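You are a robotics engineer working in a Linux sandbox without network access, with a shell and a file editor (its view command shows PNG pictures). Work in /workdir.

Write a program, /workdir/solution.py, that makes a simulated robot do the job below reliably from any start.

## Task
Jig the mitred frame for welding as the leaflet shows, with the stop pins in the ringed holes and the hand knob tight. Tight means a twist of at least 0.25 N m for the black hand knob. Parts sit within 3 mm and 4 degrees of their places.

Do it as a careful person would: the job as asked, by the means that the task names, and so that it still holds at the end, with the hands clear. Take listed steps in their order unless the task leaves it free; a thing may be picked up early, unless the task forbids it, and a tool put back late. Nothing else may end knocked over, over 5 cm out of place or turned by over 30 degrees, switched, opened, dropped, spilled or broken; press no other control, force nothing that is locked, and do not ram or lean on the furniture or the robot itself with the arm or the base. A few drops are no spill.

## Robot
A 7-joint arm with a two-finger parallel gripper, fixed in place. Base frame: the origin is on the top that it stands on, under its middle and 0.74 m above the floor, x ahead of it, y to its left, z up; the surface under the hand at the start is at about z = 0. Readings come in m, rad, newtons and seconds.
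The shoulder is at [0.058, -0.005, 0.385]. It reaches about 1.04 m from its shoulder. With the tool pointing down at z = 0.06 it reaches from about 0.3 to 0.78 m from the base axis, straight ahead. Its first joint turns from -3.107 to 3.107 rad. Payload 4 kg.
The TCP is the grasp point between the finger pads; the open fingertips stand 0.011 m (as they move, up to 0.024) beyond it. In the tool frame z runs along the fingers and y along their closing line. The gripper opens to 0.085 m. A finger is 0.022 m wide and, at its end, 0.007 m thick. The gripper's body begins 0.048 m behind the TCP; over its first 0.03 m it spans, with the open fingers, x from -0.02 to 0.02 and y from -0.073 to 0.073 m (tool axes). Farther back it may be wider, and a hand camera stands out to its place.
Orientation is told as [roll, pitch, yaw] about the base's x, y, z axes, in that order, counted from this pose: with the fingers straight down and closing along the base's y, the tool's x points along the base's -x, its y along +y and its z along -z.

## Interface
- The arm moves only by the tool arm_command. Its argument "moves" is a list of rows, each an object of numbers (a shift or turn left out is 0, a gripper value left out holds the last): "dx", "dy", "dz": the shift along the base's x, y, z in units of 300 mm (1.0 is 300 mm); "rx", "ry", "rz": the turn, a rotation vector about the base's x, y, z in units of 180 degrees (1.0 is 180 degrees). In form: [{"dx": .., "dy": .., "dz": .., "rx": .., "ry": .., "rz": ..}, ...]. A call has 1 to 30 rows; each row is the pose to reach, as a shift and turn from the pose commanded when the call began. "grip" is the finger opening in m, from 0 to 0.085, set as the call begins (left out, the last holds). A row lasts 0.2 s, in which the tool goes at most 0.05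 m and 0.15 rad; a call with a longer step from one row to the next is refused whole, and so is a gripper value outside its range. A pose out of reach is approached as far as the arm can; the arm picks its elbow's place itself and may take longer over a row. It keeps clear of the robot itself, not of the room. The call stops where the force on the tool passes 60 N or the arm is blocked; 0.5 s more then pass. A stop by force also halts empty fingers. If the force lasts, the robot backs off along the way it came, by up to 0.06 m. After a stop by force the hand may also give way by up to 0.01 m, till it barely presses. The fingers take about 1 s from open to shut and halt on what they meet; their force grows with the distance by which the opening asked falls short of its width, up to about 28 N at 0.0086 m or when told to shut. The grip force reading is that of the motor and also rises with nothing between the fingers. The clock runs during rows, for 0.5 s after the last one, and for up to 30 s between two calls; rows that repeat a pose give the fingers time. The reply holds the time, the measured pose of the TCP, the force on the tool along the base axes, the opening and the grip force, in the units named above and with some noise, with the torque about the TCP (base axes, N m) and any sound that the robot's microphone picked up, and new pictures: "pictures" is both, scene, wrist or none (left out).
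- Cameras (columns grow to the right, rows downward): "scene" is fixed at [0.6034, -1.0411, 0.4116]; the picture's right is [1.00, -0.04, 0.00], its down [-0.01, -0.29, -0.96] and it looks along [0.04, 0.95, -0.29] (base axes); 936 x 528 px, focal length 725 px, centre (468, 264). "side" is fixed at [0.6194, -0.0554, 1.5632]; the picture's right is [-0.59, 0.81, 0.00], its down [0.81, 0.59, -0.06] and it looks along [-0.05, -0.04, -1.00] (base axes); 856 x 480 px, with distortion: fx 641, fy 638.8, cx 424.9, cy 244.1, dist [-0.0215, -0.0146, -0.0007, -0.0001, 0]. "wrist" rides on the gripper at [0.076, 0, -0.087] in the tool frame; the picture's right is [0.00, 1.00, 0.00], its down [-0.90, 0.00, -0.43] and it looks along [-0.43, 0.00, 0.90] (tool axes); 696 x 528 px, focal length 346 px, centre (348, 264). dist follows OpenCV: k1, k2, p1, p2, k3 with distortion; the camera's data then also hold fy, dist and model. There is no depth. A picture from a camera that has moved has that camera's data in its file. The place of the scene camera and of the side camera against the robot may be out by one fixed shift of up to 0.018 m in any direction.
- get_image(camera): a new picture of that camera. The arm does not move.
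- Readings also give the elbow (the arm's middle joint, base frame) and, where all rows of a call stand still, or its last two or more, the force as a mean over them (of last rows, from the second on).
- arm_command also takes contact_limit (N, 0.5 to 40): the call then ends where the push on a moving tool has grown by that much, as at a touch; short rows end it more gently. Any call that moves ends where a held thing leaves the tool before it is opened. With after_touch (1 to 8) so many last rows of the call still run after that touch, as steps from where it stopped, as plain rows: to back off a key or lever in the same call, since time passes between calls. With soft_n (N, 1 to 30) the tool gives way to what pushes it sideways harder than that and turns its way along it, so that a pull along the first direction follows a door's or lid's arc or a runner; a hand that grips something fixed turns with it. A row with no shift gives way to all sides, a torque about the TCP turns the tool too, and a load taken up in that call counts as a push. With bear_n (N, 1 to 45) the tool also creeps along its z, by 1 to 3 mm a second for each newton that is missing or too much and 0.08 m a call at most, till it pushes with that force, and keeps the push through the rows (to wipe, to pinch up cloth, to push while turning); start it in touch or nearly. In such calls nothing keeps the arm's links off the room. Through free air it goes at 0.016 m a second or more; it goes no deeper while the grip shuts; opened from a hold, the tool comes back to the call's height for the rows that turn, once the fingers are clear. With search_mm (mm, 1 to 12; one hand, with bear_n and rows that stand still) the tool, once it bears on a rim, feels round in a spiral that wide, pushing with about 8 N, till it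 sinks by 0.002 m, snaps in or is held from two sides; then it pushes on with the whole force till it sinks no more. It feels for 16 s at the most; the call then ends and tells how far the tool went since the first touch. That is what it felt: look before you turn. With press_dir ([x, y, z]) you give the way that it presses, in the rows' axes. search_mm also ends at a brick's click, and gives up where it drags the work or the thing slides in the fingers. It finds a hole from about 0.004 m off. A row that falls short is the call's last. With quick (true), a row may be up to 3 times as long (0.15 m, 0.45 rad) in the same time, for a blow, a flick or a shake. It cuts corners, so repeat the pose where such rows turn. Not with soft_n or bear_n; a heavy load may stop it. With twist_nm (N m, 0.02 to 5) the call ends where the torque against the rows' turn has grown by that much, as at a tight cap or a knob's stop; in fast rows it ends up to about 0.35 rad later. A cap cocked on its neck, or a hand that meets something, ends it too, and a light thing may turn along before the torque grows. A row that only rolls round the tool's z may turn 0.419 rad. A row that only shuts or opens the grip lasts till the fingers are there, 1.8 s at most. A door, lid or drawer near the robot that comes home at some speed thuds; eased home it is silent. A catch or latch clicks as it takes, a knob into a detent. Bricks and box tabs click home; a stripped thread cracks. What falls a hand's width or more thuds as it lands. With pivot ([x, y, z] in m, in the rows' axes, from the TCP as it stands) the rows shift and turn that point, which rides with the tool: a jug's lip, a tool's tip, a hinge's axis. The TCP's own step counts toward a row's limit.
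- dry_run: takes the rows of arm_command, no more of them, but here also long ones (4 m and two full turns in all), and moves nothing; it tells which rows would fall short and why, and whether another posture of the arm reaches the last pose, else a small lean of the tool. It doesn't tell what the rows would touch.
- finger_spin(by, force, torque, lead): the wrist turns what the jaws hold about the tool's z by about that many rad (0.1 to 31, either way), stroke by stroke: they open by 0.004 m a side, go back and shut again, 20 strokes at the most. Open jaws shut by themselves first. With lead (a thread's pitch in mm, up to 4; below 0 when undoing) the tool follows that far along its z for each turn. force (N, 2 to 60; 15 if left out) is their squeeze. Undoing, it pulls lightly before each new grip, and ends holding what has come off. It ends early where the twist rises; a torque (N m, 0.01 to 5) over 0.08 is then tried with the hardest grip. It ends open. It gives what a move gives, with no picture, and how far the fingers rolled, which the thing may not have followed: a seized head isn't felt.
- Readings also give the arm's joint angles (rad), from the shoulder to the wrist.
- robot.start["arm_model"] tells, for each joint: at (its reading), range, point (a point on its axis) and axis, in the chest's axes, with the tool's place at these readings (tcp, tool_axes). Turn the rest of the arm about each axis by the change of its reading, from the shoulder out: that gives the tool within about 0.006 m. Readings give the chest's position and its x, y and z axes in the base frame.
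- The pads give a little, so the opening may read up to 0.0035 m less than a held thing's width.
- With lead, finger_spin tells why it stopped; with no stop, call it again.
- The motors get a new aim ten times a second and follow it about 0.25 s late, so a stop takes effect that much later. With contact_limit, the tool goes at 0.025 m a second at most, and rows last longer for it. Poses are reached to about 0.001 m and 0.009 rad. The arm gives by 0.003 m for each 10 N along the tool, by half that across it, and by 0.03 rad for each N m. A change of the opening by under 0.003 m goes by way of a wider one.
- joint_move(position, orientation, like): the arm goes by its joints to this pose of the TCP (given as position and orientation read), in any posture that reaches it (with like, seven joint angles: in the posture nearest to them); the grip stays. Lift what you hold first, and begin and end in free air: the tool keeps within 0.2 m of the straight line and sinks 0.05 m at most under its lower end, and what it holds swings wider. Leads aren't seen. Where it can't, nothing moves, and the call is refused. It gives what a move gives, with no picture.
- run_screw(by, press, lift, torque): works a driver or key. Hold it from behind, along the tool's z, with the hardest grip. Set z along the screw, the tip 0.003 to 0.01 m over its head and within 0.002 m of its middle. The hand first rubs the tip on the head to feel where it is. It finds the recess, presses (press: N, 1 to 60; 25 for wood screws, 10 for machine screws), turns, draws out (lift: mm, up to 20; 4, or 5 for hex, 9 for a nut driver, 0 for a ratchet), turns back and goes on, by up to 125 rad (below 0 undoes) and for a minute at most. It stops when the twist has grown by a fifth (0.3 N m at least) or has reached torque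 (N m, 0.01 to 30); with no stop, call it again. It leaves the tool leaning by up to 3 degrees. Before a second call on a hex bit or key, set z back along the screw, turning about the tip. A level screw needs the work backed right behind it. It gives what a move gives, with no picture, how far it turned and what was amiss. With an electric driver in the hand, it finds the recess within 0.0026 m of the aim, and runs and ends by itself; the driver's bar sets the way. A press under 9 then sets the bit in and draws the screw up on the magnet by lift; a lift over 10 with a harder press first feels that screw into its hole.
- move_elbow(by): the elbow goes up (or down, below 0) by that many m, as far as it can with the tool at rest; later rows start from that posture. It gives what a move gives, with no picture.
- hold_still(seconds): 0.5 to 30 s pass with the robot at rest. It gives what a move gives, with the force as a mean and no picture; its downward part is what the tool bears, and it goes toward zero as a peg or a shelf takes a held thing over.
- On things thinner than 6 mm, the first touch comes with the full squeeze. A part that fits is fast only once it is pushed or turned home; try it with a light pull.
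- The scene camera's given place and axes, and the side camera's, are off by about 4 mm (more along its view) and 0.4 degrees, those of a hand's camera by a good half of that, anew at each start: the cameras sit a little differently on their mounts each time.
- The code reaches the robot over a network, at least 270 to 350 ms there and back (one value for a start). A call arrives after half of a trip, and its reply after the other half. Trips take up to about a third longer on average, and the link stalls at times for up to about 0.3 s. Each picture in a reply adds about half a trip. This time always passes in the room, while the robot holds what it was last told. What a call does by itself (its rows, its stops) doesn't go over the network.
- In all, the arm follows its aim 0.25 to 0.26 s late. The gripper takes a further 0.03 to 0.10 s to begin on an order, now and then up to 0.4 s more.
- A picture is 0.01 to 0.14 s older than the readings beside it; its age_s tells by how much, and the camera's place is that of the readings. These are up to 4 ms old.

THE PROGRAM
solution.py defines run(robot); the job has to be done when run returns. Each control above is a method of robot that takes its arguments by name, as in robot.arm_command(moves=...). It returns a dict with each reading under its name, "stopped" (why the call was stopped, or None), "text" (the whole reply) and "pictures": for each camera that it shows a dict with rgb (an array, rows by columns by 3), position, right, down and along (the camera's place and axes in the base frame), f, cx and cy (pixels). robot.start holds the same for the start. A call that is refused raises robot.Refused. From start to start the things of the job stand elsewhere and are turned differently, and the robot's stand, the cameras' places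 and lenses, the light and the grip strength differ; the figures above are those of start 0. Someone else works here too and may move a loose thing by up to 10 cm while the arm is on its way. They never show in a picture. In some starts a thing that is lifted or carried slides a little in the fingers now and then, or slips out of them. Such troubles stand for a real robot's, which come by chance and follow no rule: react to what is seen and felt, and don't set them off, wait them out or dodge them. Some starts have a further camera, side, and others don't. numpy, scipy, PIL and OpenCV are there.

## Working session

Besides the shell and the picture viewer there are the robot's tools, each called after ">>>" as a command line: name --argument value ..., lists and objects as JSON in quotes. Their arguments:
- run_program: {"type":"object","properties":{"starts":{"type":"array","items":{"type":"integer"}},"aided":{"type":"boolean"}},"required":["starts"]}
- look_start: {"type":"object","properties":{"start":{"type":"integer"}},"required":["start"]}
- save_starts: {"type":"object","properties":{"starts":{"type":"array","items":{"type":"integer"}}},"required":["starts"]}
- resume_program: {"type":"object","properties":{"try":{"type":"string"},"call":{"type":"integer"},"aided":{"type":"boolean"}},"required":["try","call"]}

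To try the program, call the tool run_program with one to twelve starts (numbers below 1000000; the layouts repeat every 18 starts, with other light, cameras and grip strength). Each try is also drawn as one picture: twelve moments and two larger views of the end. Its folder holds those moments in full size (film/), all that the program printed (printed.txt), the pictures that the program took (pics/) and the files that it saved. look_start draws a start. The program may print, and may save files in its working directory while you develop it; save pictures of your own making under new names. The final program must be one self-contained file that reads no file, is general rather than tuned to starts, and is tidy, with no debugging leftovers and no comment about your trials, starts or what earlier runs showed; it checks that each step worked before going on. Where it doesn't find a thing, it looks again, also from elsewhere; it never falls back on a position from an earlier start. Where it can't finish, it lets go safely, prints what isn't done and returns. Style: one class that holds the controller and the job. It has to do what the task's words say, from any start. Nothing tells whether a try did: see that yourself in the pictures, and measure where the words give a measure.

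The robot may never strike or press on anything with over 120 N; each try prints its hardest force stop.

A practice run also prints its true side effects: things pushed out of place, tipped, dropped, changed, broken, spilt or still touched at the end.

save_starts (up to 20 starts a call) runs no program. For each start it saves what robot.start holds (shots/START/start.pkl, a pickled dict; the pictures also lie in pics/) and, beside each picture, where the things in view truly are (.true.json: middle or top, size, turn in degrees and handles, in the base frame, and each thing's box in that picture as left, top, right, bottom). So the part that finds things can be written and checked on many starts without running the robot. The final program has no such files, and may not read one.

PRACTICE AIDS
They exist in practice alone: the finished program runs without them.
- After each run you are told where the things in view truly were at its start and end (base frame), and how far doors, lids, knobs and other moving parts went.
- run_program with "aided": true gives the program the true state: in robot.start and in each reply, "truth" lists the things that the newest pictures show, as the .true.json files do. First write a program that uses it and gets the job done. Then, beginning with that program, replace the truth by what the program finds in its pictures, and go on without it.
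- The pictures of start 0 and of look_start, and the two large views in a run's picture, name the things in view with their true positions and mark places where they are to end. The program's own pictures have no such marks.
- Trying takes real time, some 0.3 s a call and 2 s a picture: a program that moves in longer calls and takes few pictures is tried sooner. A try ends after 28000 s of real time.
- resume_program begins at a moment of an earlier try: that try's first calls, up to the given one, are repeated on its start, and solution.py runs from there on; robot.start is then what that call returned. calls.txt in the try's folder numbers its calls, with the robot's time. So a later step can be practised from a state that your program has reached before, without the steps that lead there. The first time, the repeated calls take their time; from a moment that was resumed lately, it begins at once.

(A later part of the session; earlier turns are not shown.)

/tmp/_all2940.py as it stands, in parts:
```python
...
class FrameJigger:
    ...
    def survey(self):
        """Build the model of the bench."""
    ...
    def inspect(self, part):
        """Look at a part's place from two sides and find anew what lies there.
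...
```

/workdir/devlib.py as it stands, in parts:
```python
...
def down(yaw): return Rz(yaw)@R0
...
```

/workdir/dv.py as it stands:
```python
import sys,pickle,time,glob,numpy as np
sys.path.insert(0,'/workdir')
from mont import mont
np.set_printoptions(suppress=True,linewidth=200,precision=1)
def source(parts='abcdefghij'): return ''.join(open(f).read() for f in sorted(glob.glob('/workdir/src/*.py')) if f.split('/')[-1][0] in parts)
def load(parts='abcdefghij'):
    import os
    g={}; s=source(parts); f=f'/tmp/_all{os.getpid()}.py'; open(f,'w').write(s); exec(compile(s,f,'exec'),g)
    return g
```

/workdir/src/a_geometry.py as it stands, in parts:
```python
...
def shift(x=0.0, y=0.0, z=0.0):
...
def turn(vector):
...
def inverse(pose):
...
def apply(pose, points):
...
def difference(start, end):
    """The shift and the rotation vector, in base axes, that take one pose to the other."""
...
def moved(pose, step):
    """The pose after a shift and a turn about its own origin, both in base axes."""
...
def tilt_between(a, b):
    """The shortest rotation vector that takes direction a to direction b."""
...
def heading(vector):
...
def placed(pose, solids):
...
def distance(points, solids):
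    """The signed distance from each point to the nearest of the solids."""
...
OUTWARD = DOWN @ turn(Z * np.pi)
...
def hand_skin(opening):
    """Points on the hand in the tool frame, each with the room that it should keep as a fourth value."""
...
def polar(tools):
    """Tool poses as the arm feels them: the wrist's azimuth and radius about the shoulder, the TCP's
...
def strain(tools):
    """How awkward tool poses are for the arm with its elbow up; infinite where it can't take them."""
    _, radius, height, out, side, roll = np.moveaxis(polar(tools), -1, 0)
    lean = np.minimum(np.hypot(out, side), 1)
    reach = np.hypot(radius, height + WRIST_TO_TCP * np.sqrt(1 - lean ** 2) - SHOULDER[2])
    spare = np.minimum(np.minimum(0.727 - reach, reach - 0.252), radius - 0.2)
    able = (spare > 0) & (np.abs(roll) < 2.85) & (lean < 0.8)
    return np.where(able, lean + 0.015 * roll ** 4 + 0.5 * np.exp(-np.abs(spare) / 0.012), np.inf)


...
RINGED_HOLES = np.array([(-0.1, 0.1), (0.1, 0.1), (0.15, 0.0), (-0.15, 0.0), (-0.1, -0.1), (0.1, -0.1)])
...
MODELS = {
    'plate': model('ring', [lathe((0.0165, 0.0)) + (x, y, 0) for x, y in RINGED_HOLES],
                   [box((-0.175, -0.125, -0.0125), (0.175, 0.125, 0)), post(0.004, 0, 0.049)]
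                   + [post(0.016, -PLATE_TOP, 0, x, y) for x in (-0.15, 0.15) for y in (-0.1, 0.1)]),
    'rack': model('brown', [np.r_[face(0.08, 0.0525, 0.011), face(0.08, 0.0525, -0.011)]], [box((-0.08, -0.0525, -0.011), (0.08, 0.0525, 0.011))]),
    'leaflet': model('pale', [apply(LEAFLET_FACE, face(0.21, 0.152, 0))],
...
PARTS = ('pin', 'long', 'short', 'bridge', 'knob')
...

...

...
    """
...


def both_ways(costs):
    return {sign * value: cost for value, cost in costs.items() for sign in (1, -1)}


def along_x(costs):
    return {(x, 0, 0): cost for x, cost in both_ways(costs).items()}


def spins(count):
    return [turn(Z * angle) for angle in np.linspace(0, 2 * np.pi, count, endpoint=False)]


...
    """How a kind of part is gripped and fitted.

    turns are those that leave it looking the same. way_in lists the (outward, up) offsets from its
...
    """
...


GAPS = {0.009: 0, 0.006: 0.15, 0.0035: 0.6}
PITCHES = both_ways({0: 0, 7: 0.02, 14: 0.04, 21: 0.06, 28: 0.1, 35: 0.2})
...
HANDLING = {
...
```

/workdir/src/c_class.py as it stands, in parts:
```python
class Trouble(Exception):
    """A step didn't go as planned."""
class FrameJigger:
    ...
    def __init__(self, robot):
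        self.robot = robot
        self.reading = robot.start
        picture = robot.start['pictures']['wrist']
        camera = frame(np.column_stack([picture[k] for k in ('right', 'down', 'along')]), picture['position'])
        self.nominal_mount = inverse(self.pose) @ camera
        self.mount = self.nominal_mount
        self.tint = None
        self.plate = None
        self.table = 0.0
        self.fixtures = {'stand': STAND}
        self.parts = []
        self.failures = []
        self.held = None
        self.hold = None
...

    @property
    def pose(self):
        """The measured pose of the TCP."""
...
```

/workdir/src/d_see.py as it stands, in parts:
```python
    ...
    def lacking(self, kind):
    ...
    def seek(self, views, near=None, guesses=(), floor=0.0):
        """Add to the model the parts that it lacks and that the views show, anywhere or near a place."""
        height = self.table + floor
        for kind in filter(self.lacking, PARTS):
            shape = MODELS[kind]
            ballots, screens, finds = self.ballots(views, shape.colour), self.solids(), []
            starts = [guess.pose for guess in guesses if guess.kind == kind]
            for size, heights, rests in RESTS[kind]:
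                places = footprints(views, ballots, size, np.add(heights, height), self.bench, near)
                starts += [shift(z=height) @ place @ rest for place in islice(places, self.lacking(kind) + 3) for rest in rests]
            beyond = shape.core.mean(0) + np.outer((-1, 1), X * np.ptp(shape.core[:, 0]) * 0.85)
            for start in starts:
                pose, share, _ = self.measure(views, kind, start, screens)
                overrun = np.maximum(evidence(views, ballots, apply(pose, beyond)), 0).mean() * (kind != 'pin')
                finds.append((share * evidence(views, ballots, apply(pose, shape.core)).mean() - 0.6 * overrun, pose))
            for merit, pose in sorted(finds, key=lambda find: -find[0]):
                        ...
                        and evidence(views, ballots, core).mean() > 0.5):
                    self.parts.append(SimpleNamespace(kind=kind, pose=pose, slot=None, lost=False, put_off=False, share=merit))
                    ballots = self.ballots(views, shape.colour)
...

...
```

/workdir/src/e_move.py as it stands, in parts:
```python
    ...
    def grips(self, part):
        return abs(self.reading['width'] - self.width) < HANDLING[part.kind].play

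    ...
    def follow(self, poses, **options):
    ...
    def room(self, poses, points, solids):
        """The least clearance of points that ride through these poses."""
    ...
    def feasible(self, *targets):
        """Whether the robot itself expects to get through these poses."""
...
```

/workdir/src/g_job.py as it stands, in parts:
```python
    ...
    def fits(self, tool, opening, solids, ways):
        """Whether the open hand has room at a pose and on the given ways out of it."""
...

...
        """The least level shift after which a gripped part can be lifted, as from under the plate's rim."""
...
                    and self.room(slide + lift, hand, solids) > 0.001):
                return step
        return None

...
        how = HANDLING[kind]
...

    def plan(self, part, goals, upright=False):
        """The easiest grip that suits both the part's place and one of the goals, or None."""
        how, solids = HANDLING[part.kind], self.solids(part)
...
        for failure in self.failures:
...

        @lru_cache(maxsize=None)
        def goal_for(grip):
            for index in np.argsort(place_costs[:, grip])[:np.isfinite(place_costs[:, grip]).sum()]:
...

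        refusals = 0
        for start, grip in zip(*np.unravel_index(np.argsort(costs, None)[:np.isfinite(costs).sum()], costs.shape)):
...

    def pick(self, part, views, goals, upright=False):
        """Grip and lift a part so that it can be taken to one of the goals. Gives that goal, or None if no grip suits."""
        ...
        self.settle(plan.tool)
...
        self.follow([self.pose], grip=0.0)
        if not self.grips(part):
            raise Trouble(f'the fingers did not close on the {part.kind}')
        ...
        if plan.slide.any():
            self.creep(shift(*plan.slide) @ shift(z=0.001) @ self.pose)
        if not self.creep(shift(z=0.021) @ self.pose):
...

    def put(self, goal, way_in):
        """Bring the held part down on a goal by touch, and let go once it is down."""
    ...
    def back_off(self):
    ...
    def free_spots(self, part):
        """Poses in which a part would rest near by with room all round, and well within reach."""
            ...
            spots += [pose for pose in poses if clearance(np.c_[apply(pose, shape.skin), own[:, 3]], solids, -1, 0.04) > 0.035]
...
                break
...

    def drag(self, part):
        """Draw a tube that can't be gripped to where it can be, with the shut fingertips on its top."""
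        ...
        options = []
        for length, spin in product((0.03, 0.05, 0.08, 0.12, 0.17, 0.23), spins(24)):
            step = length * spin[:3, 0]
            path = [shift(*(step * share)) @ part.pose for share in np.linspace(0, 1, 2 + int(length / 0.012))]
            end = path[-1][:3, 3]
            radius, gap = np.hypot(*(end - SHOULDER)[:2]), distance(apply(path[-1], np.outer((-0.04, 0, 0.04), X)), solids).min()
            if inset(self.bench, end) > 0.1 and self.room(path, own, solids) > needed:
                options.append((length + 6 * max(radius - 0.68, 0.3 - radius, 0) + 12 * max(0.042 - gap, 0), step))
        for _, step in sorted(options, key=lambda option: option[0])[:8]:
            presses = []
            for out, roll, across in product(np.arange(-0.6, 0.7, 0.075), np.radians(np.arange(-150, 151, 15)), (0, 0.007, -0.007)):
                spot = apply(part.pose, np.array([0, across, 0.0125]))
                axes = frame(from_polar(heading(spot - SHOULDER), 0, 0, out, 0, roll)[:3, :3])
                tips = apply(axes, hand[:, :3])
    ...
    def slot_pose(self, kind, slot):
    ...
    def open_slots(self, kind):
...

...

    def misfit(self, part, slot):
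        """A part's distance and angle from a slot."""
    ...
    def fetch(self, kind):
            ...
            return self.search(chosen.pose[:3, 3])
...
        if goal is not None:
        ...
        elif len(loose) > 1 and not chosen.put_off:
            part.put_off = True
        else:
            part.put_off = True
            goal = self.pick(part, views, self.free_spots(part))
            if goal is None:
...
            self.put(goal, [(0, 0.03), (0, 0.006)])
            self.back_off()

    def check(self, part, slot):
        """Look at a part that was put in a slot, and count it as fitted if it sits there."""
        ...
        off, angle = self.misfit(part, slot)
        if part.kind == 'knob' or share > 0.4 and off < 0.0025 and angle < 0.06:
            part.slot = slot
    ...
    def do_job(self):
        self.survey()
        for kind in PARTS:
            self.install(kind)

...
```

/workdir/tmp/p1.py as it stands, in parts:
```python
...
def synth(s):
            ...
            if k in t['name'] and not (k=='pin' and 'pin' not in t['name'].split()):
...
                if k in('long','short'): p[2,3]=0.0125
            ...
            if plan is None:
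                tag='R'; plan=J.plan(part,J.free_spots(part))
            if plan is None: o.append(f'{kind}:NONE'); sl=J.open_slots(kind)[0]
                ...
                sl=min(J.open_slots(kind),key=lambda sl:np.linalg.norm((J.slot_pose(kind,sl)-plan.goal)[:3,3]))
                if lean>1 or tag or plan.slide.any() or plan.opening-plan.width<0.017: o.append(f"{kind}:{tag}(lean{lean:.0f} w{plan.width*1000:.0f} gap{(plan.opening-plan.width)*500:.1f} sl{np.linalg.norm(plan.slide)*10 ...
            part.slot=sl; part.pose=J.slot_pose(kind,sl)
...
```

View /workdir/tmp/m.jpg

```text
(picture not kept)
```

```bash
cd /workdir && python3 - <<'E'
p='src/a_geometry.py'; s=open(p).read()
a=s.index("def grips(points"); 
s=s[:a]+'''def grips(width, points, pitches, depths, rolls={0: 0}, bases=(np.eye(4),)):
    """Ways to hold a part: (tool pose in the part's frame, width held, the open fingers' gap to it, how poor it is).

    The choices come as {value: cost}; depth is how far the held point lies beyond the TCP.
    """
    return [(shift(*point) @ base @ turn(X * np.radians(roll)) @ turn(Y * np.radians(pitch)) @ OUTWARD @ shift(z=-depth),
             width, gap, points[point] + pitches[pitch] + depths[depth] + rolls[roll] + GAPS[gap])
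            for point, base, pitch, depth, roll, gap in product(points, bases, pitches, depths, rolls, GAPS)]


def both_ways(costs):
    return {sign * value: cost for value, cost in costs.items() for sign in (1, -1)}


def along_x(costs):
    return {(x, 0, 0): cost for x, cost in both_ways(costs).items()}


def spins(count):
    return [turn(Z * angle) for angle in np.linspace(0, 2 * np.pi, count, endpoint=False)]


def handling(ways, turns, slots, slot_turns, way_in, play=0.003):
    """How a kind of part is gripped and fitted.

    turns are those that leave it looking the same. way_in lists the (outward, up) offsets from its
    slot by which it is brought in; from the last of them it goes straight down. play is how far
    the fingers' opening may be from the width held.
    """
    tools, widths, gaps, costs = map(np.array, zip(*ways))
    return SimpleNamespace(tools=tools, widths=widths, gaps=gaps, costs=costs, turns=np.array(turns), slots=slots,
                           slot_turns=slot_turns, way_in=way_in, play=play)


GAPS = {0.009: 0, 0.006: 0.15, 0.0035: 0.6}
PITCHES = both_ways({0: 0, 7: 0.02, 14: 0.04, 21: 0.06, 28: 0.1, 35: 0.2})
ROLLS = both_ways({0: 0, 6: 0.35, 12: 0.8})
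HANDLING = {
    'pin': handling(grips(0.025, {(0, 0, 0.012): 0, (0, 0, 0.021): 0.25}, {**PITCHES, **both_ways({45: 0.3, 90: 0.2})},
                          {0.01: 0, 0.017: 0.2, 0.021: 0.4})
                    + grips(0.06, {(0, 0, 0): 1.0}, {0: 0}, {0.013: 0, 0.016: 0.2}, ROLLS, [turn(X * np.pi / 2), turn(-X * np.pi / 2)]),
                    spins(24), [shift(x, y, 0.01) for x, y in RINGED_HOLES], spins(16), [(0, 0.04), (0, 0.023)]),
    'long': handling(grips(0.025, along_x({0: 0, 0.012: 0.15, 0.024: 0.4}), PITCHES, {0.0165: 0, 0.02: 0.2}, bases=spins(2)),
                     spins(1), [spin @ shift(0, 0.0747, 0.0125) for spin in spins(2)], spins(1),
                     [(-0.003, 0.054), (-0.003, 0.005), (0, 0.004)]),
    'short': handling(grips(0.025, along_x({0.03: 0, 0.038: 0.3}), PITCHES, {0.0165: 0, 0.02: 0.2}, bases=spins(2)),
                      spins(1), [spin @ shift(0, 0.1247, 0.0125) for spin in spins(4)[1::2]], spins(1),
                      [(-0.003, 0.054), (-0.003, 0.03), (0, 0.028)]),
    'bridge': handling(grips(0.03, along_x({0: 0.1, 0.012: 0, 0.024: 0.05, 0.032: 0.3}), PITCHES, {0.0175: 0, 0.02: 0.2}, ROLLS),
                       spins(2), [spins(4)[1] @ shift(z=0.03)], spins(2), [(0, 0.04), (0, 0.027)]),
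    'knob': handling(grips(0.041, {(0, 0, 0.007): 0}, PITCHES, {0.014: 0, 0.019: 0.2}, ROLLS),
                     spins(24), [spins(4)[1] @ shift(z=0.058)], spins(2), [(0, 0.022), (0, 0.008)], 0.006),
}
KNOB_HOME = 0.049
STAND_OFF = 0.055
RELEASE = 0.012
'''
s=s.replace("(np.abs(roll) < 2.65)","(np.abs(roll) < 2.85)")
open(p,'w').write(s)

p='src/g_job.py'; s=open(p).read()
a=s.index("    def way_out("); b=s.index("    def pick(")
s=s[:a]+'''    def way_out(self, part, tool, width, solids):
        """The least level shift after which a gripped part can be lifted, as from under the plate's rim."""
        own, hand = np.insert(apply(inverse(tool) @ part.pose, MODELS[part.kind].skin), 3, 0, 1), hand_skin(width)
        beside = [solid for solid in solids if self.room([tool], own, [solid]) > -0.004]
        needed = min(self.room([tool], own, beside), 0.002) - 0.001
        for step in [np.zeros(3)] + [length * spin[:3, 0] for length in (0.005, 0.012, 0.022, 0.035) for spin in spins(12)]:
            slide = [shift(*(step * share)) @ tool for share in (0.3, 0.65, 1)]
            lift = [shift(z=z) @ slide[-1] for z in np.arange(0.007, 0.06, 0.007)]
            if (self.room(lift, own, beside) > needed + 0.0025 and self.room(slide, own, beside) > needed
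                    and self.room(slide + lift, hand, solids) > 0.001):
                return step
        return None

    def grip_costs(self, kind, poses, goals, upright):
        """How poor each grip is for taking a part from each pose to the best of the goals, as the arm's reach goes."""
        how = HANDLING[kind]
        places = np.array(goals)[:, None] @ how.tools
        place_costs = np.where(upright & (places[..., 2, 2] > -0.999), np.inf, strain(places))
        return strain(poses[:, None] @ how.tools) + how.costs + place_costs.min(0), place_costs

    def plan(self, part, goals, upright=False):
        """The easiest grip that suits both the part's place and one of the goals, or None."""
        how, solids = HANDLING[part.kind], self.solids(part)
        starts = part.pose @ how.turns
        costs, place_costs = self.grip_costs(part.kind, starts, goals, upright)
        for failure in self.failures:
            costs += 0.6 * np.exp(-np.sum(((starts[:, None] @ how.tools - failure)[..., :3, :] * (2, 2, 2, 40)) ** 2, (-1, -2)))

        @lru_cache(maxsize=None)
        def goal_for(grip):
            for index in np.argsort(place_costs[:, grip])[:np.isfinite(place_costs[:, grip]).sum()]:
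                tool = goals[index] @ how.tools[grip]
                if self.fits(tool, how.widths[grip] + RELEASE, solids, (Z, -tool[:3, 2])):
                    return goals[index]

        refusals = 0
        for start, grip in zip(*np.unravel_index(np.argsort(costs, None)[:np.isfinite(costs).sum()], costs.shape)):
            tool, width = starts[start] @ how.tools[grip], how.widths[grip]
            before, opening = tool @ shift(z=-STAND_OFF), width + 2 * how.gaps[grip]
            if not (self.fits(tool, opening, solids, [-tool[:3, 2]]) and np.isfinite(strain(before))
                    and self.room([tool], hand_skin(width), solids) > 0.0012 and goal_for(grip) is not None):
                continue
            slide = self.way_out(part, tool, width, solids)
            if slide is not None and self.feasible(before, tool, shift(z=0.06) @ tool, shift(z=0.05) @ goal_for(grip) @ how.tools[grip]):
                return SimpleNamespace(start=starts[start], tool=tool, before=before, width=width, opening=opening,
                                       slide=slide, goal=goal_for(grip))
            refusals += 1
            if refusals > 25:
                break
        return None

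'''+s[b:]
s=s.replace('''        hold = inverse(self.pose) @ plan.start
        self.follow([self.pose], grip=0.0)
        if not self.grips(part):''','''        hold, self.width = inverse(plan.tool) @ plan.start, plan.width
        hold[[0, 2], 3] = (inverse(self.pose) @ plan.start)[[0, 2], 3]
        self.follow([self.pose], grip=0.0)
        if not self.grips(part):''')
s=s.replace("        hold = moved(hold, np.r_[0, -hold[1, 3], 0, tilt_between(hold[:3, 1], Y * np.sign(hold[1, 1]))])\n","")
s=s.replace("shift(*plan.slide, )","shift(*plan.slide)")
# free spots from which the slots can be reached
s=s.replace('''            if len(spots) > 50:
                break
        return spots
''','''            if len(spots) > 60:
                break
        costs = np.array([self.grip_costs(part.kind, spot @ HANDLING[part.kind].turns[::3], self.goals(part.kind), False)[0].min()
                          for spot in spots])
        return [spot for spot, cost in zip(spots, costs) if cost <= costs.min() + 0.35]
''')
s=s.replace('''    def misfit(self''','''    def goals(self, kind):
        return [self.slot_pose(kind, slot) @ spin for slot in self.open_slots(kind) for spin in HANDLING[kind].slot_turns]

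    def misfit(self''')
s=s.replace('''        goals = [self.slot_pose(kind, slot) @ spin for slot in self.open_slots(kind) for spin in how.slot_turns]
        goal = self.pick(part, views, goals, upright=kind == 'knob')''','''        goal = self.pick(part, views, self.goals(kind), upright=kind == 'knob')''')
a=s.index("        elif MODELS[kind].colour == 'steel' and not chosen.dragged"); b=s.index("    def check(")
s=s[:a]+'''        else:
            part.put_off = True
            goal = self.pick(part, views, self.free_spots(part))
            if goal is None:
                return self.drag(part)
            self.put(goal, [(0, 0.03), (0, 0.006)])
            self.back_off()

'''+s[b:]
s=s.replace("off < HANDLING[part.kind].tolerance","off < 0.0025")
open(p,'w').write(s)
p='src/e_move.py'; s=open(p).read()
s=s.replace("abs(self.reading['width'] - HANDLING[part.kind].width)","abs(self.reading['width'] - self.width)")
open(p,'w').write(s)
p='src/c_class.py'; s=open(p).read()
s=s.replace("        self.hold = None\n","        self.hold = None\n        self.width = None\n"); open(p,'w').write(s)
p='src/d_see.py'; s=open(p).read()
s=s.replace(" put_off=False, dragged=False,\n                                                      share=merit))"," put_off=False, share=merit))"); open(p,'w').write(s)
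p='tmp/p1.py'; s=open(p).read()
s=s.replace("p=tp(t)@turn(Y*np.radians(t['tilt']))","p=tp(t)@turn(-X*np.radians(t['tilt']))")
s=s.replace("plan=J.plan(part,J.free_spots(part)) if kind not in('long','short') else None","plan=J.plan(part,J.free_spots(part))")
s=s.replace("how.width","plan.width").replace("gap{","w{plan.width*1000:.0f} gap{")
open(p,'w').write(s)
E
timeout 560 python3 tmp/p1.py 0 1 2 3 4 5 6 7 8 9 10 11 12 13 14 15 16 17
```

```text
0 2s pin:(lean23 w25 gap9.0 sl0 0.0s) pin:NONE long:NONE short:(lean7 w25 gap9.0 sl0 0.0s) bridge:(lean12 w30 gap6.0 sl5 0.3s) knob:R(lean9 w41 gap9.0 sl5 0.5s)
1 1s pin:(lean14 w25 gap9.0 sl0 0.2s) pin:(lean7 w25 gap9.0 sl0 0.0s) long:NONE bridge:(lean12 w30 gap9.0 sl5 0.2s)
2 2s pin:(lean7 w25 gap9.0 sl0 0.0s) pin:(lean14 w25 gap9.0 sl0 0.0s) pin:(lean7 w25 gap9.0 sl0 0.0s) long:(lean35 w25 gap9.0 sl0 0.0s) short:NONE bridge:(lean12 w30 gap9.0 sl5 0.2s)
3 1s pin:(lean14 w25 gap9.0 sl0 0.0s) long:(lean14 w25 gap9.0 sl0 0.0s) short:R(lean0 w25 gap9.0 sl0 0.1s) bridge:(lean0 w30 gap9.0 sl5 0.0s)
4 1s pin:(lean14 w25 gap9.0 sl0 0.0s) pin:(lean7 w25 gap9.0 sl0 0.0s) short:(lean28 w25 gap3.5 sl0 0.2s)
5 1s pin:(lean7 w25 gap9.0 sl0 0.0s) pin:NONE long:(lean14 w25 gap9.0 sl0 0.0s) short:(lean0 w25 gap6.0 sl0 0.0s) bridge:(lean7 w30 gap9.0 sl22 0.3s)
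6 3s pin:(lean45 w25 gap9.0 sl0 0.1s) pin:(lean14 w25 gap9.0 sl0 0.0s) short:NONE bridge:(lean0 w30 gap9.0 sl5 0.0s) knob:R(lean7 w41 gap9.0 sl12 0.2s)
7 1s pin:(lean45 w25 gap9.0 sl0 0.0s) pin:(lean7 w25 gap9.0 sl0 0.1s) pin:(lean14 w25 gap9.0 sl0 0.0s) long:(lean7 w25 gap9.0 sl0 0.0s) short:(lean7 w25 gap6.0 sl12 0.1s) bridge:(lean21 w30 gap9.0 sl0 0.0s) knob:R(lean35 w41 gap9.0 sl0 0.2s)
8 0s pin:(lean14 w25 gap9.0 sl0 0.0s) pin:(lean14 w25 gap9.0 sl0 0.1s) short:(lean14 w25 gap9.0 sl0 0.0s) knob:R(lean7 w41 gap9.0 sl0 0.1s)
9 3s pin:(lean23 w25 gap9.0 sl0 0.0s) pin:(lean14 w25 gap9.0 sl0 0.0s) bridge:(lean0 w30 gap9.0 sl5 0.0s) knob:NONE
10 0s pin:(lean28 w25 gap9.0 sl0 0.0s) knob:R(lean7 w41 gap9.0 sl0 0.1s)
11 1s pin:R(lean16 w60 gap9.0 sl0 0.3s) long:(lean7 w25 gap9.0 sl0 0.0s) long:NONE short:(lean7 w25 gap3.5 sl0 0.2s) bridge:(lean12 w30 gap9.0 sl5 0.2s)
12 1s pin:(lean7 w25 gap9.0 sl0 0.0s) long:NONE bridge:(lean21 w30 gap9.0 sl0 0.1s)
13 1s long:NONE short:(lean0 w25 gap9.0 sl22 0.1s) bridge:(lean9 w30 gap9.0 sl0 0.1s)
14 1s pin:(lean21 w25 gap9.0 sl0 0.0s) pin:(lean0 w25 gap9.0 sl5 0.2s) pin:(lean14 w25 gap9.0 sl0 0.0s) long:(lean7 w25 gap9.0 sl0 0.0s) bridge:(lean0 w30 gap9.0 sl5 0.0s)
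15 1s pin:(lean0 w25 gap9.0 sl5 0.2s) pin:(lean14 w25 gap9.0 sl0 0.2s) bridge:(lean0 w30 gap9.0 sl5 0.0s) knob:R(lean21 w41 gap9.0 sl0 0.2s)
16 1s pin:(lean7 w25 gap9.0 sl0 0.0s) long:(lean7 w25 gap9.0 sl0 0.0s) short:(lean0 w25 gap9.0 sl5 0.1s) short:NONE bridge:(lean12 w30 gap9.0 sl5 0.2s) knob:R(lean15 w41 gap9.0 sl0 0.2s)
17 2s pin:(lean7 w25 gap9.0 sl0 0.0s) pin:(lean7 w25 gap9.0 sl0 0.0s) long:NONE bridge:(lean35 w30 gap3.5 sl12 1.4s)
```

```bash
cd /workdir && cat > tmp/p4.py <<'E'
from p1 import *
from scipy.optimize import differential_evolution
def setup(s,kind,sel,assembled=True):
    J=synth(s); part=[p for p in J.parts if p.kind==kind and sel(p)][0]
    for p in J.parts:
        if p is not part and assembled and PARTS.index(p.kind)<=PARTS.index(kind): p.slot=J.open_slots(p.kind)[0]; p.pose=J.slot_pose(p.kind,p.slot)
    return J,part
def best(J,part,width,base,zr,dr):
    solids=[x for x in J.solids(part) if distance(part.pose[:3,3],[x])<0.25]
    def tool(v): return part.pose@turn(Z*np.radians(v[0]))@shift(0,0,v[1]/1000)@base@turn(X*np.radians(v[2]))@turn(Y*np.radians(v[3]))@OUTWARD@shift(z=-v[4]/1000)
    def f(v):
        t=tool(v); pl=polar(t); pl[5]=0
        if np.hypot(pl[3],pl[4])>0.8: return 1+np.hypot(pl[3],pl[4])
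        reach=np.hypot(pl[1],pl[2]+WRIST_TO_TCP*np.sqrt(1-pl[3]**2-pl[4]**2)-.385)
        if abs(polar(t)[5])>2.85: return 0.2
        return -J.room([t,t@shift(z=-0.015),t@shift(z=-0.04)],hand_skin(round(width+0.007,3)),solids)+max(0,0.252-reach)
    r=differential_evolution(f,[(-180,180),zr,(-15,15),(-120,120),dr],maxiter=40,popsize=14,seed=1,polish=False)
    return r.x.round(0).tolist(),round(-r.fun*1000,1),np.degrees(np.arccos(-tool(r.x)[2,2])).round()
ly=lambda p:abs(p.pose[2,2])<.5
for s in (0,5,11):
    J,p=setup(s,'pin',ly); print(s,'side',best(J,p,0.025,np.eye(4),(-3,24),(10,21)),'end',best(J,p,0.06,turn(X*np.pi/2),(-0.1,0.1),(12,19)))
for s,a in ((9,True),(9,False),(15,True),(7,True),(0,True)):
    J,p=setup(s,'knob',lambda p:True,a); print(s,'knob',a,best(J,p,0.041,np.eye(4),(6.9,7.1),(10,21)))
E
python3 tmp/p4.py
```

```text
0 side ([-90.0, -2.0, 1.0, 90.0, 21.0], np.float64(9.7), np.float64(0.0)) end ([62.0, 0.0, -15.0, -85.0, 15.0], np.float64(-2.3), np.float64(24.0))
5 side ([-63.0, 17.0, 15.0, 118.0, 21.0], np.float64(-5.1), np.float64(43.0)) end ([12.0, 0.0, 15.0, -4.0, 19.0], np.float64(2.3), np.float64(17.0))
11 side ([-89.0, -2.0, -7.0, 90.0, 21.0], np.float64(9.3), np.float64(1.0)) end ([-59.0, 0.0, -14.0, 43.0, 19.0], np.float64(5.6), np.float64(19.0))
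9 knob True ([-160.0, 7.0, -15.0, 48.0, 21.0], np.float64(-0.1), np.float64(50.0))
9 knob False ([-24.0, 7.0, 0.0, 20.0, 21.0], np.float64(4.1), np.float64(20.0))
15 knob True ([-1.0, 7.0, -0.0, 44.0, 21.0], np.float64(13.1), np.float64(44.0))
7 knob True ([-81.0, 7.0, -0.0, -51.0, 21.0], np.float64(12.1), np.float64(51.0))
0 knob True ([147.0, 7.0, 9.0, 27.0, 21.0], np.float64(10.8), np.float64(29.0))
```

```bash
cd /workdir && df -h /workdir | tail -1 && ls runs/010_start18 runs/010_start18/pics | head -30 && python3 - <<'E'
p='src/a_geometry.py'; s=open(p).read()
s=s.replace("{(0, 0, 0.012): 0, (0, 0, 0.021): 0.25}","{(0, 0, 0.012): 0, (0, 0, 0.021): 0.25, (0, 0, 0.002): 0.4}")
open(p,'w').write(s)
p='src/g_job.py'; s=open(p).read()
s=s.replace('''        else:
            part.put_off = True
            goal = self.pick(part, views, self.free_spots(part))
            if goal is None:
                return self.drag(part)
            self.put(goal, [(0, 0.03), (0, 0.006)])
            self.back_off()
''','''        else:
            self.move_aside(part, views)

    def move_aside(self, part, views):
        """Bring a part to where it can be gripped as its slot needs."""
        part.put_off = True
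        goal = self.pick(part, views, self.free_spots(part))
        if goal is None:
            return self.drag(part)
        self.put(goal, SET_DOWN)
        self.back_off()

    def lay_out(self):
        """Move aside what the finished frame would wall in."""
        for part in [part for part in self.parts if part.kind in ('bridge', 'knob')]:
            self.fixtures['frame'] = [solid for kind in PARTS[:3] for slot in range(MODELS[kind].count)
                                      for solid in placed(self.slot_pose(kind, slot), MODELS[kind].solids)]
            loose, self.parts = self.parts, [part]
            walled_in = self.plan(part, self.free_spots(part)) is None
            self.parts = loose
            del self.fixtures['frame']
            if walled_in:
                part, views = self.inspect(part)
                if part:
                    self.move_aside(part, views)
''')
s=s.replace("[(0, 0.03), (0, 0.006)])","SET_DOWN)")
s=s.replace('''        self.survey()
        for kind in PARTS:''','''        self.survey()
        self.lay_out()
        for kind in PARTS:''')
s=s.replace('''        for length, spin in product((0.03, 0.05, 0.08, 0.12, 0.17, 0.23), spins(24)):
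            step = length * spin[:3, 0]
''','''        ways = [spin[:3, 0] for spin in spins(24)]
        if part.kind == 'pin':
            ways = [way for way in ways if abs(way @ part.pose[:3, 2]) > 0.96]
        for length, way in product((0.03, 0.05, 0.08, 0.12, 0.17, 0.23), ways):
            step = length * way
''')
s=s.replace("distance(apply(path[-1], np.outer((-0.04, 0, 0.04), X)), solids).min()","distance(apply(path[-1], 0.4 * shape.core), solids).min()")
s=s.replace("                spot = apply(part.pose, np.array([0, across, 0.0125]))\n","                spot = np.r_[part.pose[:2, 3] + across * part.pose[:2, 1] * (part.kind != 'pin'), top]\n")
s=s.replace("        for _, step in sorted(options, key=lambda option: option[0])[:8]:\n","        top = apply(part.pose, shape.skin)[:, 2].max()\n        for _, step in sorted(options, key=lambda option: option[0])[:8]:\n")
open(p,'w').write(s)
open('src/a_geometry.py','a').write("SET_DOWN = [(0, 0.03), (0, 0.006)]\n")
E
cat > hooks.py <<'E'


# ======== development hooks (not part of the final program)
import pickle as _pk, time as _tm, copy as _cp, traceback as _tb
np.set_printoptions(suppress=True, linewidth=250, precision=1)
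_f = open('dev.txt', 'w', buffering=1)
_S = SimpleNamespace(n=0, calls=0, truth=[], t0=_tm.time())
def _say(J, *a): print(f"[{J.reading['time_s']:6.1f} c{_S.calls} v{_S.n}]", *a, file=_f)
def _mm(v): return '(' + ','.join(f'{x * 1000:.1f}' for x in v) + ')'
def _vs(J, kind, pose):
    T = [t for t in _S.truth if kind in t['name'].split()]
    if not T: return ''
    t = min(T, key=lambda t: np.linalg.norm(t['centre'] - pose[:3, 3]))
    return (f"err{_mm(pose[:3, 3] - t['centre'])} tilt {np.degrees(np.arccos(np.clip(pose[2, 2], -1, 1))):.0f}/{t['tilt']}"
            + (f" dyaw {(np.degrees(heading(pose[:3, 0])) - t['yaw'] + 90) % 180 - 90:.1f}" if kind in ('long', 'short', 'bridge') else ''))
class _Robot:
    def __init__(s, r): s._r, s.start, s.Refused = r, r.start, r.Refused
    def __getattr__(s, n):
        def g(**kw):
            _S.calls += 1
            r = getattr(s._r, n)(**kw)
            if r.get('pictures') and 'truth' in r: _S.truth = r['truth']
            if n == 'dry_run' and 'would fall short' in r: print('      dry:', r['would fall short'][:170], file=_f)
            elif n != 'dry_run' and (r['stopped'] or any(k.startswith('out of') for k in r)):
                print(f'      c{_S.calls} {n}', {k: v for k, v in kw.items() if k != 'moves'}, str(r['stopped'] or [r[k] for k in r if k.startswith('out of')])[:90], 'F', r['contact_force'], 'w', r['width'], file=_f)
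            return r
        return g
def _hook(name, after, before=None):
    f = getattr(FrameJigger, name)
    def g(J, *a, **k):
        b = before(J, *a, **k) if before else None
        r = f(J, *a, **k)
        after(J, r, b, *a, **k)
        return r
    setattr(FrameJigger, name, g)
def _view(J, v, b):
    _S.n += 1
    st = {k: x for k, x in vars(J).items() if k not in ('robot', 'reading')}
    with open('views.pkl', 'ab') as f:
        _pk.dump((_S.n, _S.calls, {k: getattr(v, k) for k in ('hand', 'f', 'centre', 'opening')}, cv2.imencode('.png', v.rgb)[1] if False else None, st, _S.truth,
                  {k: x for k, x in J.reading.items() if k not in ('pictures', 'truth', 'text')}), f)
_hook('take_view', _view)
_hook('survey', lambda J, r, b: _say(J, 'survey', len(J.parts), 'plate', _mm(J.plate[:3, 3]), f'{np.degrees(heading(J.plate[:3, 0])):.2f}', 'mount', difference(J.nominal_mount, J.mount) * 1000, list(J.fixtures), [(p.kind, round(float(p.share), 2)) for p in J.parts if p.share < 0.6], 'lacks', [k for k in PARTS if J.lacking(k)]))
_hook('inspect', lambda J, r, b, p: _say(J, 'inspect', p.kind, _mm(p.pose[:3, 3]), 'NOT FOUND' if r[0] is None else f'moved{_mm((r[0].pose - p.pose)[:3, 3])} q{r[0].share:.2f} ' + _vs(J, p.kind, r[0].pose), 'known', len(J.parts)))
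_hook('plan', lambda J, r, b, p, g, u=False: _say(J, ' plan', p.kind, 'None' if r is None else f'lean{np.degrees(np.arccos(-r.tool[2, 2].clip(-1, 1))):.0f} roll{np.degrees(polar(r.tool)[5]):.0f} grip{_mm((inverse(r.start) @ r.tool)[:3, 3])} open{r.opening * 1000:.0f} slide{np.linalg.norm(r.slide) * 1000:.0f} goal{_mm(apply(inverse(J.plate), r.goal[:3, 3]))}', _vs(J, p.kind, p.pose)))
_hook('pick', lambda J, r, b, *a, **k: r is not None and _say(J, ' picked w', J.reading['width'], 'T', J.reading['ft_torque']))
_hook('see_held', lambda J, r, b: _say(J, ' held', _mm(difference(b, J.hold)[:3]), np.degrees(difference(b, J.hold)[3:]), _vs(J, J.held.kind, J.pose @ J.hold)), lambda J: J.hold.copy())
_hook('let_go', lambda J, r, b: _say(J, ' let go', _mm(apply(inverse(J.plate), b.pose[:3, 3]))), lambda J: J.held)
_hook('check', lambda J, r, b, p, s: _say(J, ' check', p.kind, 'OK' if p.slot is not None else 'BAD', _mm((inverse(J.slot_pose(p.kind, s)) @ p.pose)[:3, 3]), f'{np.degrees(J.misfit(p, s)[1]):.1f}deg', _vs(J, p.kind, p.pose)))
_hook('drag', lambda J, r, b, p: _say(J, ' dragged', p.kind, _mm((p.pose - b)[:3, 3])), lambda J, p: p.pose.copy())
_hook('tighten', lambda J, r, b, p: _say(J, ' tightened', _mm(apply(inverse(J.plate), p.pose[:3, 3])), J.reading['stopped']))
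_init = Trouble.__init__
def _trouble(self, *a):
    _init(self, *a); print('   TROUBLE', *a, f'c{_S.calls}', file=_f)
Trouble.__init__ = _trouble
_run = run
def run(robot):
    try: _run(_Robot(robot))
    except Exception:
        print(_tb.format_exc(), file=_f); print('EXC', _tb.format_exc().splitlines()[-1])
    print('real', round(_tm.time() - _S.t0), 'cpu', round(_tm.process_time()), 'calls', _S.calls, 'views', _S.n, file=_f)
E
cat > build.py <<'E'
import sys,dv
s=dv.source()
if 'final' not in sys.argv: s+=open('hooks.py').read()
for extra in sys.argv[1:]:
    if extra.endswith('.py'): s+=open(extra).read()
open('solution.py','w').write(s); compile(s,'solution.py','exec'); print(len(dv.source().splitlines()),'lines')
E
python3 build.py; timeout 300 python3 tmp/p1.py 0 5 11
```

```text
/dev/vda        252G  1.9G   80G   3% /
runs/010_start18:
calls.txt
film
film.png
log.pkl
pics
printed.txt
solution.py

runs/010_start18/pics:
000_scene.json
000_scene.png
000_side.json
000_side.png
000_wrist.json
000_wrist.png
004_wrist.json
004_wrist.png
006_wrist.json
006_wrist.png
009_wrist.json
009_wrist.png
011_wrist.json
011_wrist.png
014_wrist.json
014_wrist.png
016_wrist.json
016_wrist.png
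019_wrist.json
019_wrist.png
1269 lines
0 2s pin:(lean23 w25 gap9.0 sl0 0.1s) pin:NONE long:NONE short:(lean7 w25 gap9.0 sl0 0.0s) bridge:(lean12 w30 gap6.0 sl5 0.4s) knob:R(lean9 w41 gap9.0 sl5 0.7s)
5 1s pin:(lean7 w25 gap9.0 sl0 0.0s) pin:NONE long:(lean14 w25 gap9.0 sl0 0.0s) short:(lean0 w25 gap6.0 sl0 0.1s) bridge:(lean7 w30 gap9.0 sl22 0.3s)
11 1s pin:R(lean16 w60 gap9.0 sl0 0.4s) long:(lean7 w25 gap9.0 sl0 0.0s) long:NONE short:(lean7 w25 gap3.5 sl0 0.2s) bridge:(lean12 w30 gap9.0 sl5 0.3s)
```

>>> run_program --starts '[19,21,22,28]' --aided true

```text
start 19: the program ran to its end; ended at 55 s after 24 calls; force stops 0; side effects: none; picture: runs/011_start19/film.png
truly, at the start (base frame, m): stop pin middle [0.483, 0.255, 0.03], turned 179.0 degrees; stop pin middle [0.391, 0.373, 0.03], turned 59.0 degrees; stop pin middle [0.126, 0.312, 0.03], turned 117.0 degrees; stop pin middle [0.555, 0.101, 0.03], turned 160.0 degrees; stop pin middle [0.295, -0.109, 0.03], turned -41.0 degrees; stop pin middle [0.389, 0.21, 0.03], turned -105.0 degrees; long mitred tube middle [0.693, -0.278, 0.013], turned 47.0 degrees; long mitred tube middle [0.835, -0.267, 0.013], turned 56.0 degrees; short mitred tube middle [0.606, -0.16, 0.013], turned 55.0 degrees; short mitred tube middle [0.723, -0.155, 0.013], turned 56.0 degrees; red clamp bridge middle [0.156, 0.198, 0.017], turned -45.0 degrees; black hand knob middle [0.388, -0.143, 0.014], turned -51.0 degrees; fixture leaflet middle [0.732, 0.135, 0.133], turned -43.0 degrees
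truly, at the end (base frame, m): stop pin middle [0.483, 0.255, 0.03], turned 179.0 degrees; stop pin middle [0.391, 0.373, 0.03], turned 59.0 degrees; stop pin middle [0.126, 0.312, 0.03], turned 117.0 degrees; stop pin middle [0.555, 0.101, 0.03], turned 160.0 degrees; stop pin middle [0.295, -0.109, 0.03], turned -41.0 degrees; stop pin middle [0.389, 0.21, 0.03], turned -105.0 degrees; long mitred tube middle [0.693, -0.278, 0.013], turned 47.0 degrees; long mitred tube middle [0.835, -0.267, 0.013], turned 56.0 degrees; short mitred tube middle [0.606, -0.16, 0.013], turned 55.0 degrees; short mitred tube middle [0.723, -0.155, 0.013], turned 56.0 degrees; red clamp bridge middle [0.156, 0.198, 0.017], turned -45.0 degrees; black hand knob middle [0.388, -0.143, 0.014], turned -51.0 degrees; fixture leaflet middle [0.732, 0.135, 0.133], turned -43.0 degrees
EXC <run_path>.Trouble: the arm fell short

start 21: the program ran to its end; ended at 1377 s after 718 calls; force stops 0; side effects: none; picture: runs/011_start21/film.png
truly, at the start (base frame, m): stop pin middle [0.351, 0.302, 0.03], turned 64.0 degrees; stop pin middle [0.308, 0.335, 0.03], turned 111.0 degrees; stop pin middle [0.398, 0.452, 0.03], turned 68.0 degrees; stop pin middle [0.309, 0.478, 0.03], turned 57.0 degrees; stop pin middle [0.44, 0.288, 0.03], turned 178.0 degrees; stop pin middle [0.342, 0.403, 0.03], turned 63.0 degrees; long mitred tube middle [0.705, -0.033, 0.013], turned -129.0 degrees; long mitred tube middle [0.838, -0.131, 0.013], turned -169.0 degrees; short mitred tube middle [0.421, -0.177, 0.013], turned -154.0 degrees; short mitred tube middle [0.566, -0.3, 0.013], turned 153.0 degrees; red clamp bridge middle [0.085, 0.269, 0.017], turned -45.0 degrees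; black hand knob middle [0.186, 0.471, 0.014], turned 174.0 degrees; fixture leaflet middle [0.626, 0.306, 0.133], turned -47.0 degrees; marker pen middle [0.304, 0.644, 0.009], turned -60.0 degrees
truly, at the end (base frame, m): stop pin middle [0.492, -0.032, 0.052], turned 14.0 degrees; stop pin middle [0.368, -0.372, 0.013], turned -150.0 degrees; stop pin middle [0.398, 0.452, 0.03], turned 68.0 degrees; stop pin middle [0.539, -0.172, 0.013], turned -121.0 degrees; stop pin middle [0.426, -0.284, 0.013], turned -121.0 degrees; stop pin middle [0.342, 0.403, 0.03], turned 63.0 degrees; long mitred tube middle [0.705, -0.033, 0.013], turned -129.0 degrees; long mitred tube middle [0.838, -0.131, 0.013], turned -169.0 degrees; short mitred tube middle [0.421, -0.177, 0.013], turned -154.0 degrees; short mitred tube middle [0.566, -0.3, 0.013], turned 153.0 degrees; red clamp bridge middle [0.085, 0.269, 0.017], turned -45.0 degrees; black hand knob middle [0.186, 0.471, 0.014], turned 174.0 degrees
the arm fell short; trying again
the pin slipped from the fingers; trying again
the pin would not go down; trying again
the pin would not go down; trying again
the pin slipped from the fingers; trying again
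the arm fell short; trying again
the fingers met something on the way to the pin; trying again
the pin would not go down; trying again
the arm fell short; trying again
the pin would not go down; trying again
the arm fell short; trying again
the arm fell short; trying again
the arm fell short; trying again
the pin would not go down; trying again
the pin slipped from the fingers; trying again
the arm fell short; trying again
the pin would not go down; trying again
EXC <run_path>.Trouble: not every pin could be fitted

start 22: the program ran to its end; ended at 1293 s after 662 calls; force stops 0; side effects: none; picture: runs/011_start22/film.png
truly, at the start (base frame, m): stop pin middle [0.565, 0.502, 0.03], turned -23.0 degrees; stop pin middle [0.354, 0.729, 0.03], turned -151.0 degrees; stop pin middle [0.491, 0.234, 0.03], turned -106.0 degrees; stop pin middle [0.228, 0.469, 0.03], turned -19.0 degrees; stop pin middle [0.28, 0.486, 0.03], turned -144.0 degrees; stop pin middle [0.474, 0.442, 0.03], turned 111.0 degrees; long mitred tube middle [0.305, -0.08, 0.013], turned -3.0 degrees; long mitred tube middle [0.205, -0.21, 0.013], turned 157.0 degrees; short mitred tube middle [0.256, 0.072, 0.013], turned 164.0 degrees; short mitred tube middle [0.369, -0.013, 0.013], turned 1.0 degrees; red clamp bridge middle [0.25, 0.63, 0.017], turned -90.0 degrees; black hand knob middle [0.122, 0.365, 0.014], turned 144.0 degrees; fixture leaflet middle [0.642, 0.231, 0.133], turned -92.0 degrees
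truly, at the end (base frame, m): stop pin middle [0.308, -0.143, 0.013], turned -127.0 degrees; stop pin middle [0.324, 0.129, 0.052], turned 169.0 degrees; stop pin middle [0.125, 0.432, 0.013], turned 160.0 degrees; stop pin middle [0.542, 0.471, 0.013], turned -11.0 degrees; stop pin middle [0.425, 0.38, 0.052], turned -168.0 degrees; stop pin middle [0.476, 0.393, 0.013], turned 8.0 degrees; long mitred tube middle [0.305, -0.08, 0.013], turned -3.0 degrees; long mitred tube middle [0.205, -0.21, 0.013], turned 157.0 degrees; short mitred tube middle [0.256, 0.072, 0.013], turned 164.0 degrees; short mitred tube middle [0.369, -0.013, 0.013], turned 1.0 degrees; red clamp bridge middle [0.25, 0.63, 0.017], turned -90.0 degrees; black hand knob middle [0.122, 0.365, 0.014], turned 144.0 degrees
the arm fell short; trying again
the arm fell short; trying again
the pin slipped from the fingers; trying again
the pin would not go down; trying again
the pin slipped from the fingers; trying again
the pin slipped from the fingers; trying again
the pin would not go down; trying again
the arm fell short; trying again
the arm fell short; trying again
the pin would not go down; trying again
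the pin would not go down; trying again
the pin would not go down; trying again
the arm fell short; trying again
the pin would not go down; trying again
the arm fell short; trying again
EXC <run_path>.Trouble: not every pin could be fitted

start 28: the program ran to its end; ended at 1241 s after 671 calls; force stops 0; side effects: none; picture: runs/011_start28/film.png
truly, at the start (base frame, m): stop pin middle [0.235, 0.494, 0.03], turned -126.0 degrees; stop pin middle [0.316, 0.528, 0.03], turned -20.0 degrees; stop pin middle [0.474, 0.238, 0.03], turned -144.0 degrees; stop pin middle [0.181, 0.7, 0.03], turned -19.0 degrees; stop pin middle [0.389, 0.479, 0.03], turned -10.0 degrees; stop pin middle [0.43, 0.769, 0.03], turned -82.0 degrees; long mitred tube middle [0.365, -0.084, 0.013], turned 0.0 degrees; long mitred tube middle [0.338, -0.199, 0.013], turned -9.0 degrees; short mitred tube middle [0.318, 0.036, 0.013], turned 7.0 degrees; short mitred tube middle [0.424, -0.023, 0.013], turned 5.0 degrees; red clamp bridge middle [0.25, 0.63, 0.017], turned -90.0 degrees; black hand knob middle [0.482, 0.614, 0.014], turned -149.0 degrees; fixture leaflet middle [0.647, 0.204, 0.133], turned -91.0 degrees
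truly, at the end (base frame, m): stop pin middle [0.226, 0.38, 0.052], turned 35.0 degrees; stop pin middle [0.142, 0.473, 0.013], turned -16.0 degrees; stop pin middle [0.149, 0.591, 0.03], turned -115.0 degrees; stop pin middle [0.112, 0.352, 0.013], turned -16.0 degrees; stop pin middle [0.426, 0.379, 0.052], turned -56.0 degrees; stop pin middle [0.43, 0.769, 0.03], turned -82.0 degrees; long mitred tube middle [0.365, -0.084, 0.013], turned 0.0 degrees; long mitred tube middle [0.338, -0.199, 0.013], turned -9.0 degrees; short mitred tube middle [0.318, 0.036, 0.013], turned 7.0 degrees; short mitred tube middle [0.424, -0.023, 0.013], turned 5.0 degrees; red clamp bridge middle [0.25, 0.63, 0.017], turned -90.0 degrees; black hand knob middle [0.482, 0.614, 0.014], turned -149.0 degrees
the arm fell short; trying again
the arm fell short; trying again
the pin slipped from the fingers; trying again
the pin would not go down; trying again
the pin would not go down; trying again
the pin slipped from the fingers; trying again
the arm fell short; trying again
the arm fell short; trying again
the pin would not go down; trying again
the pin would not go down; trying again
the arm fell short; trying again
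the pin would not go down; trying again
the arm fell short; trying again
the arm fell short; trying again
the arm fell short; trying again
EXC <run_path>.Trouble: not every pin could be fitted
```

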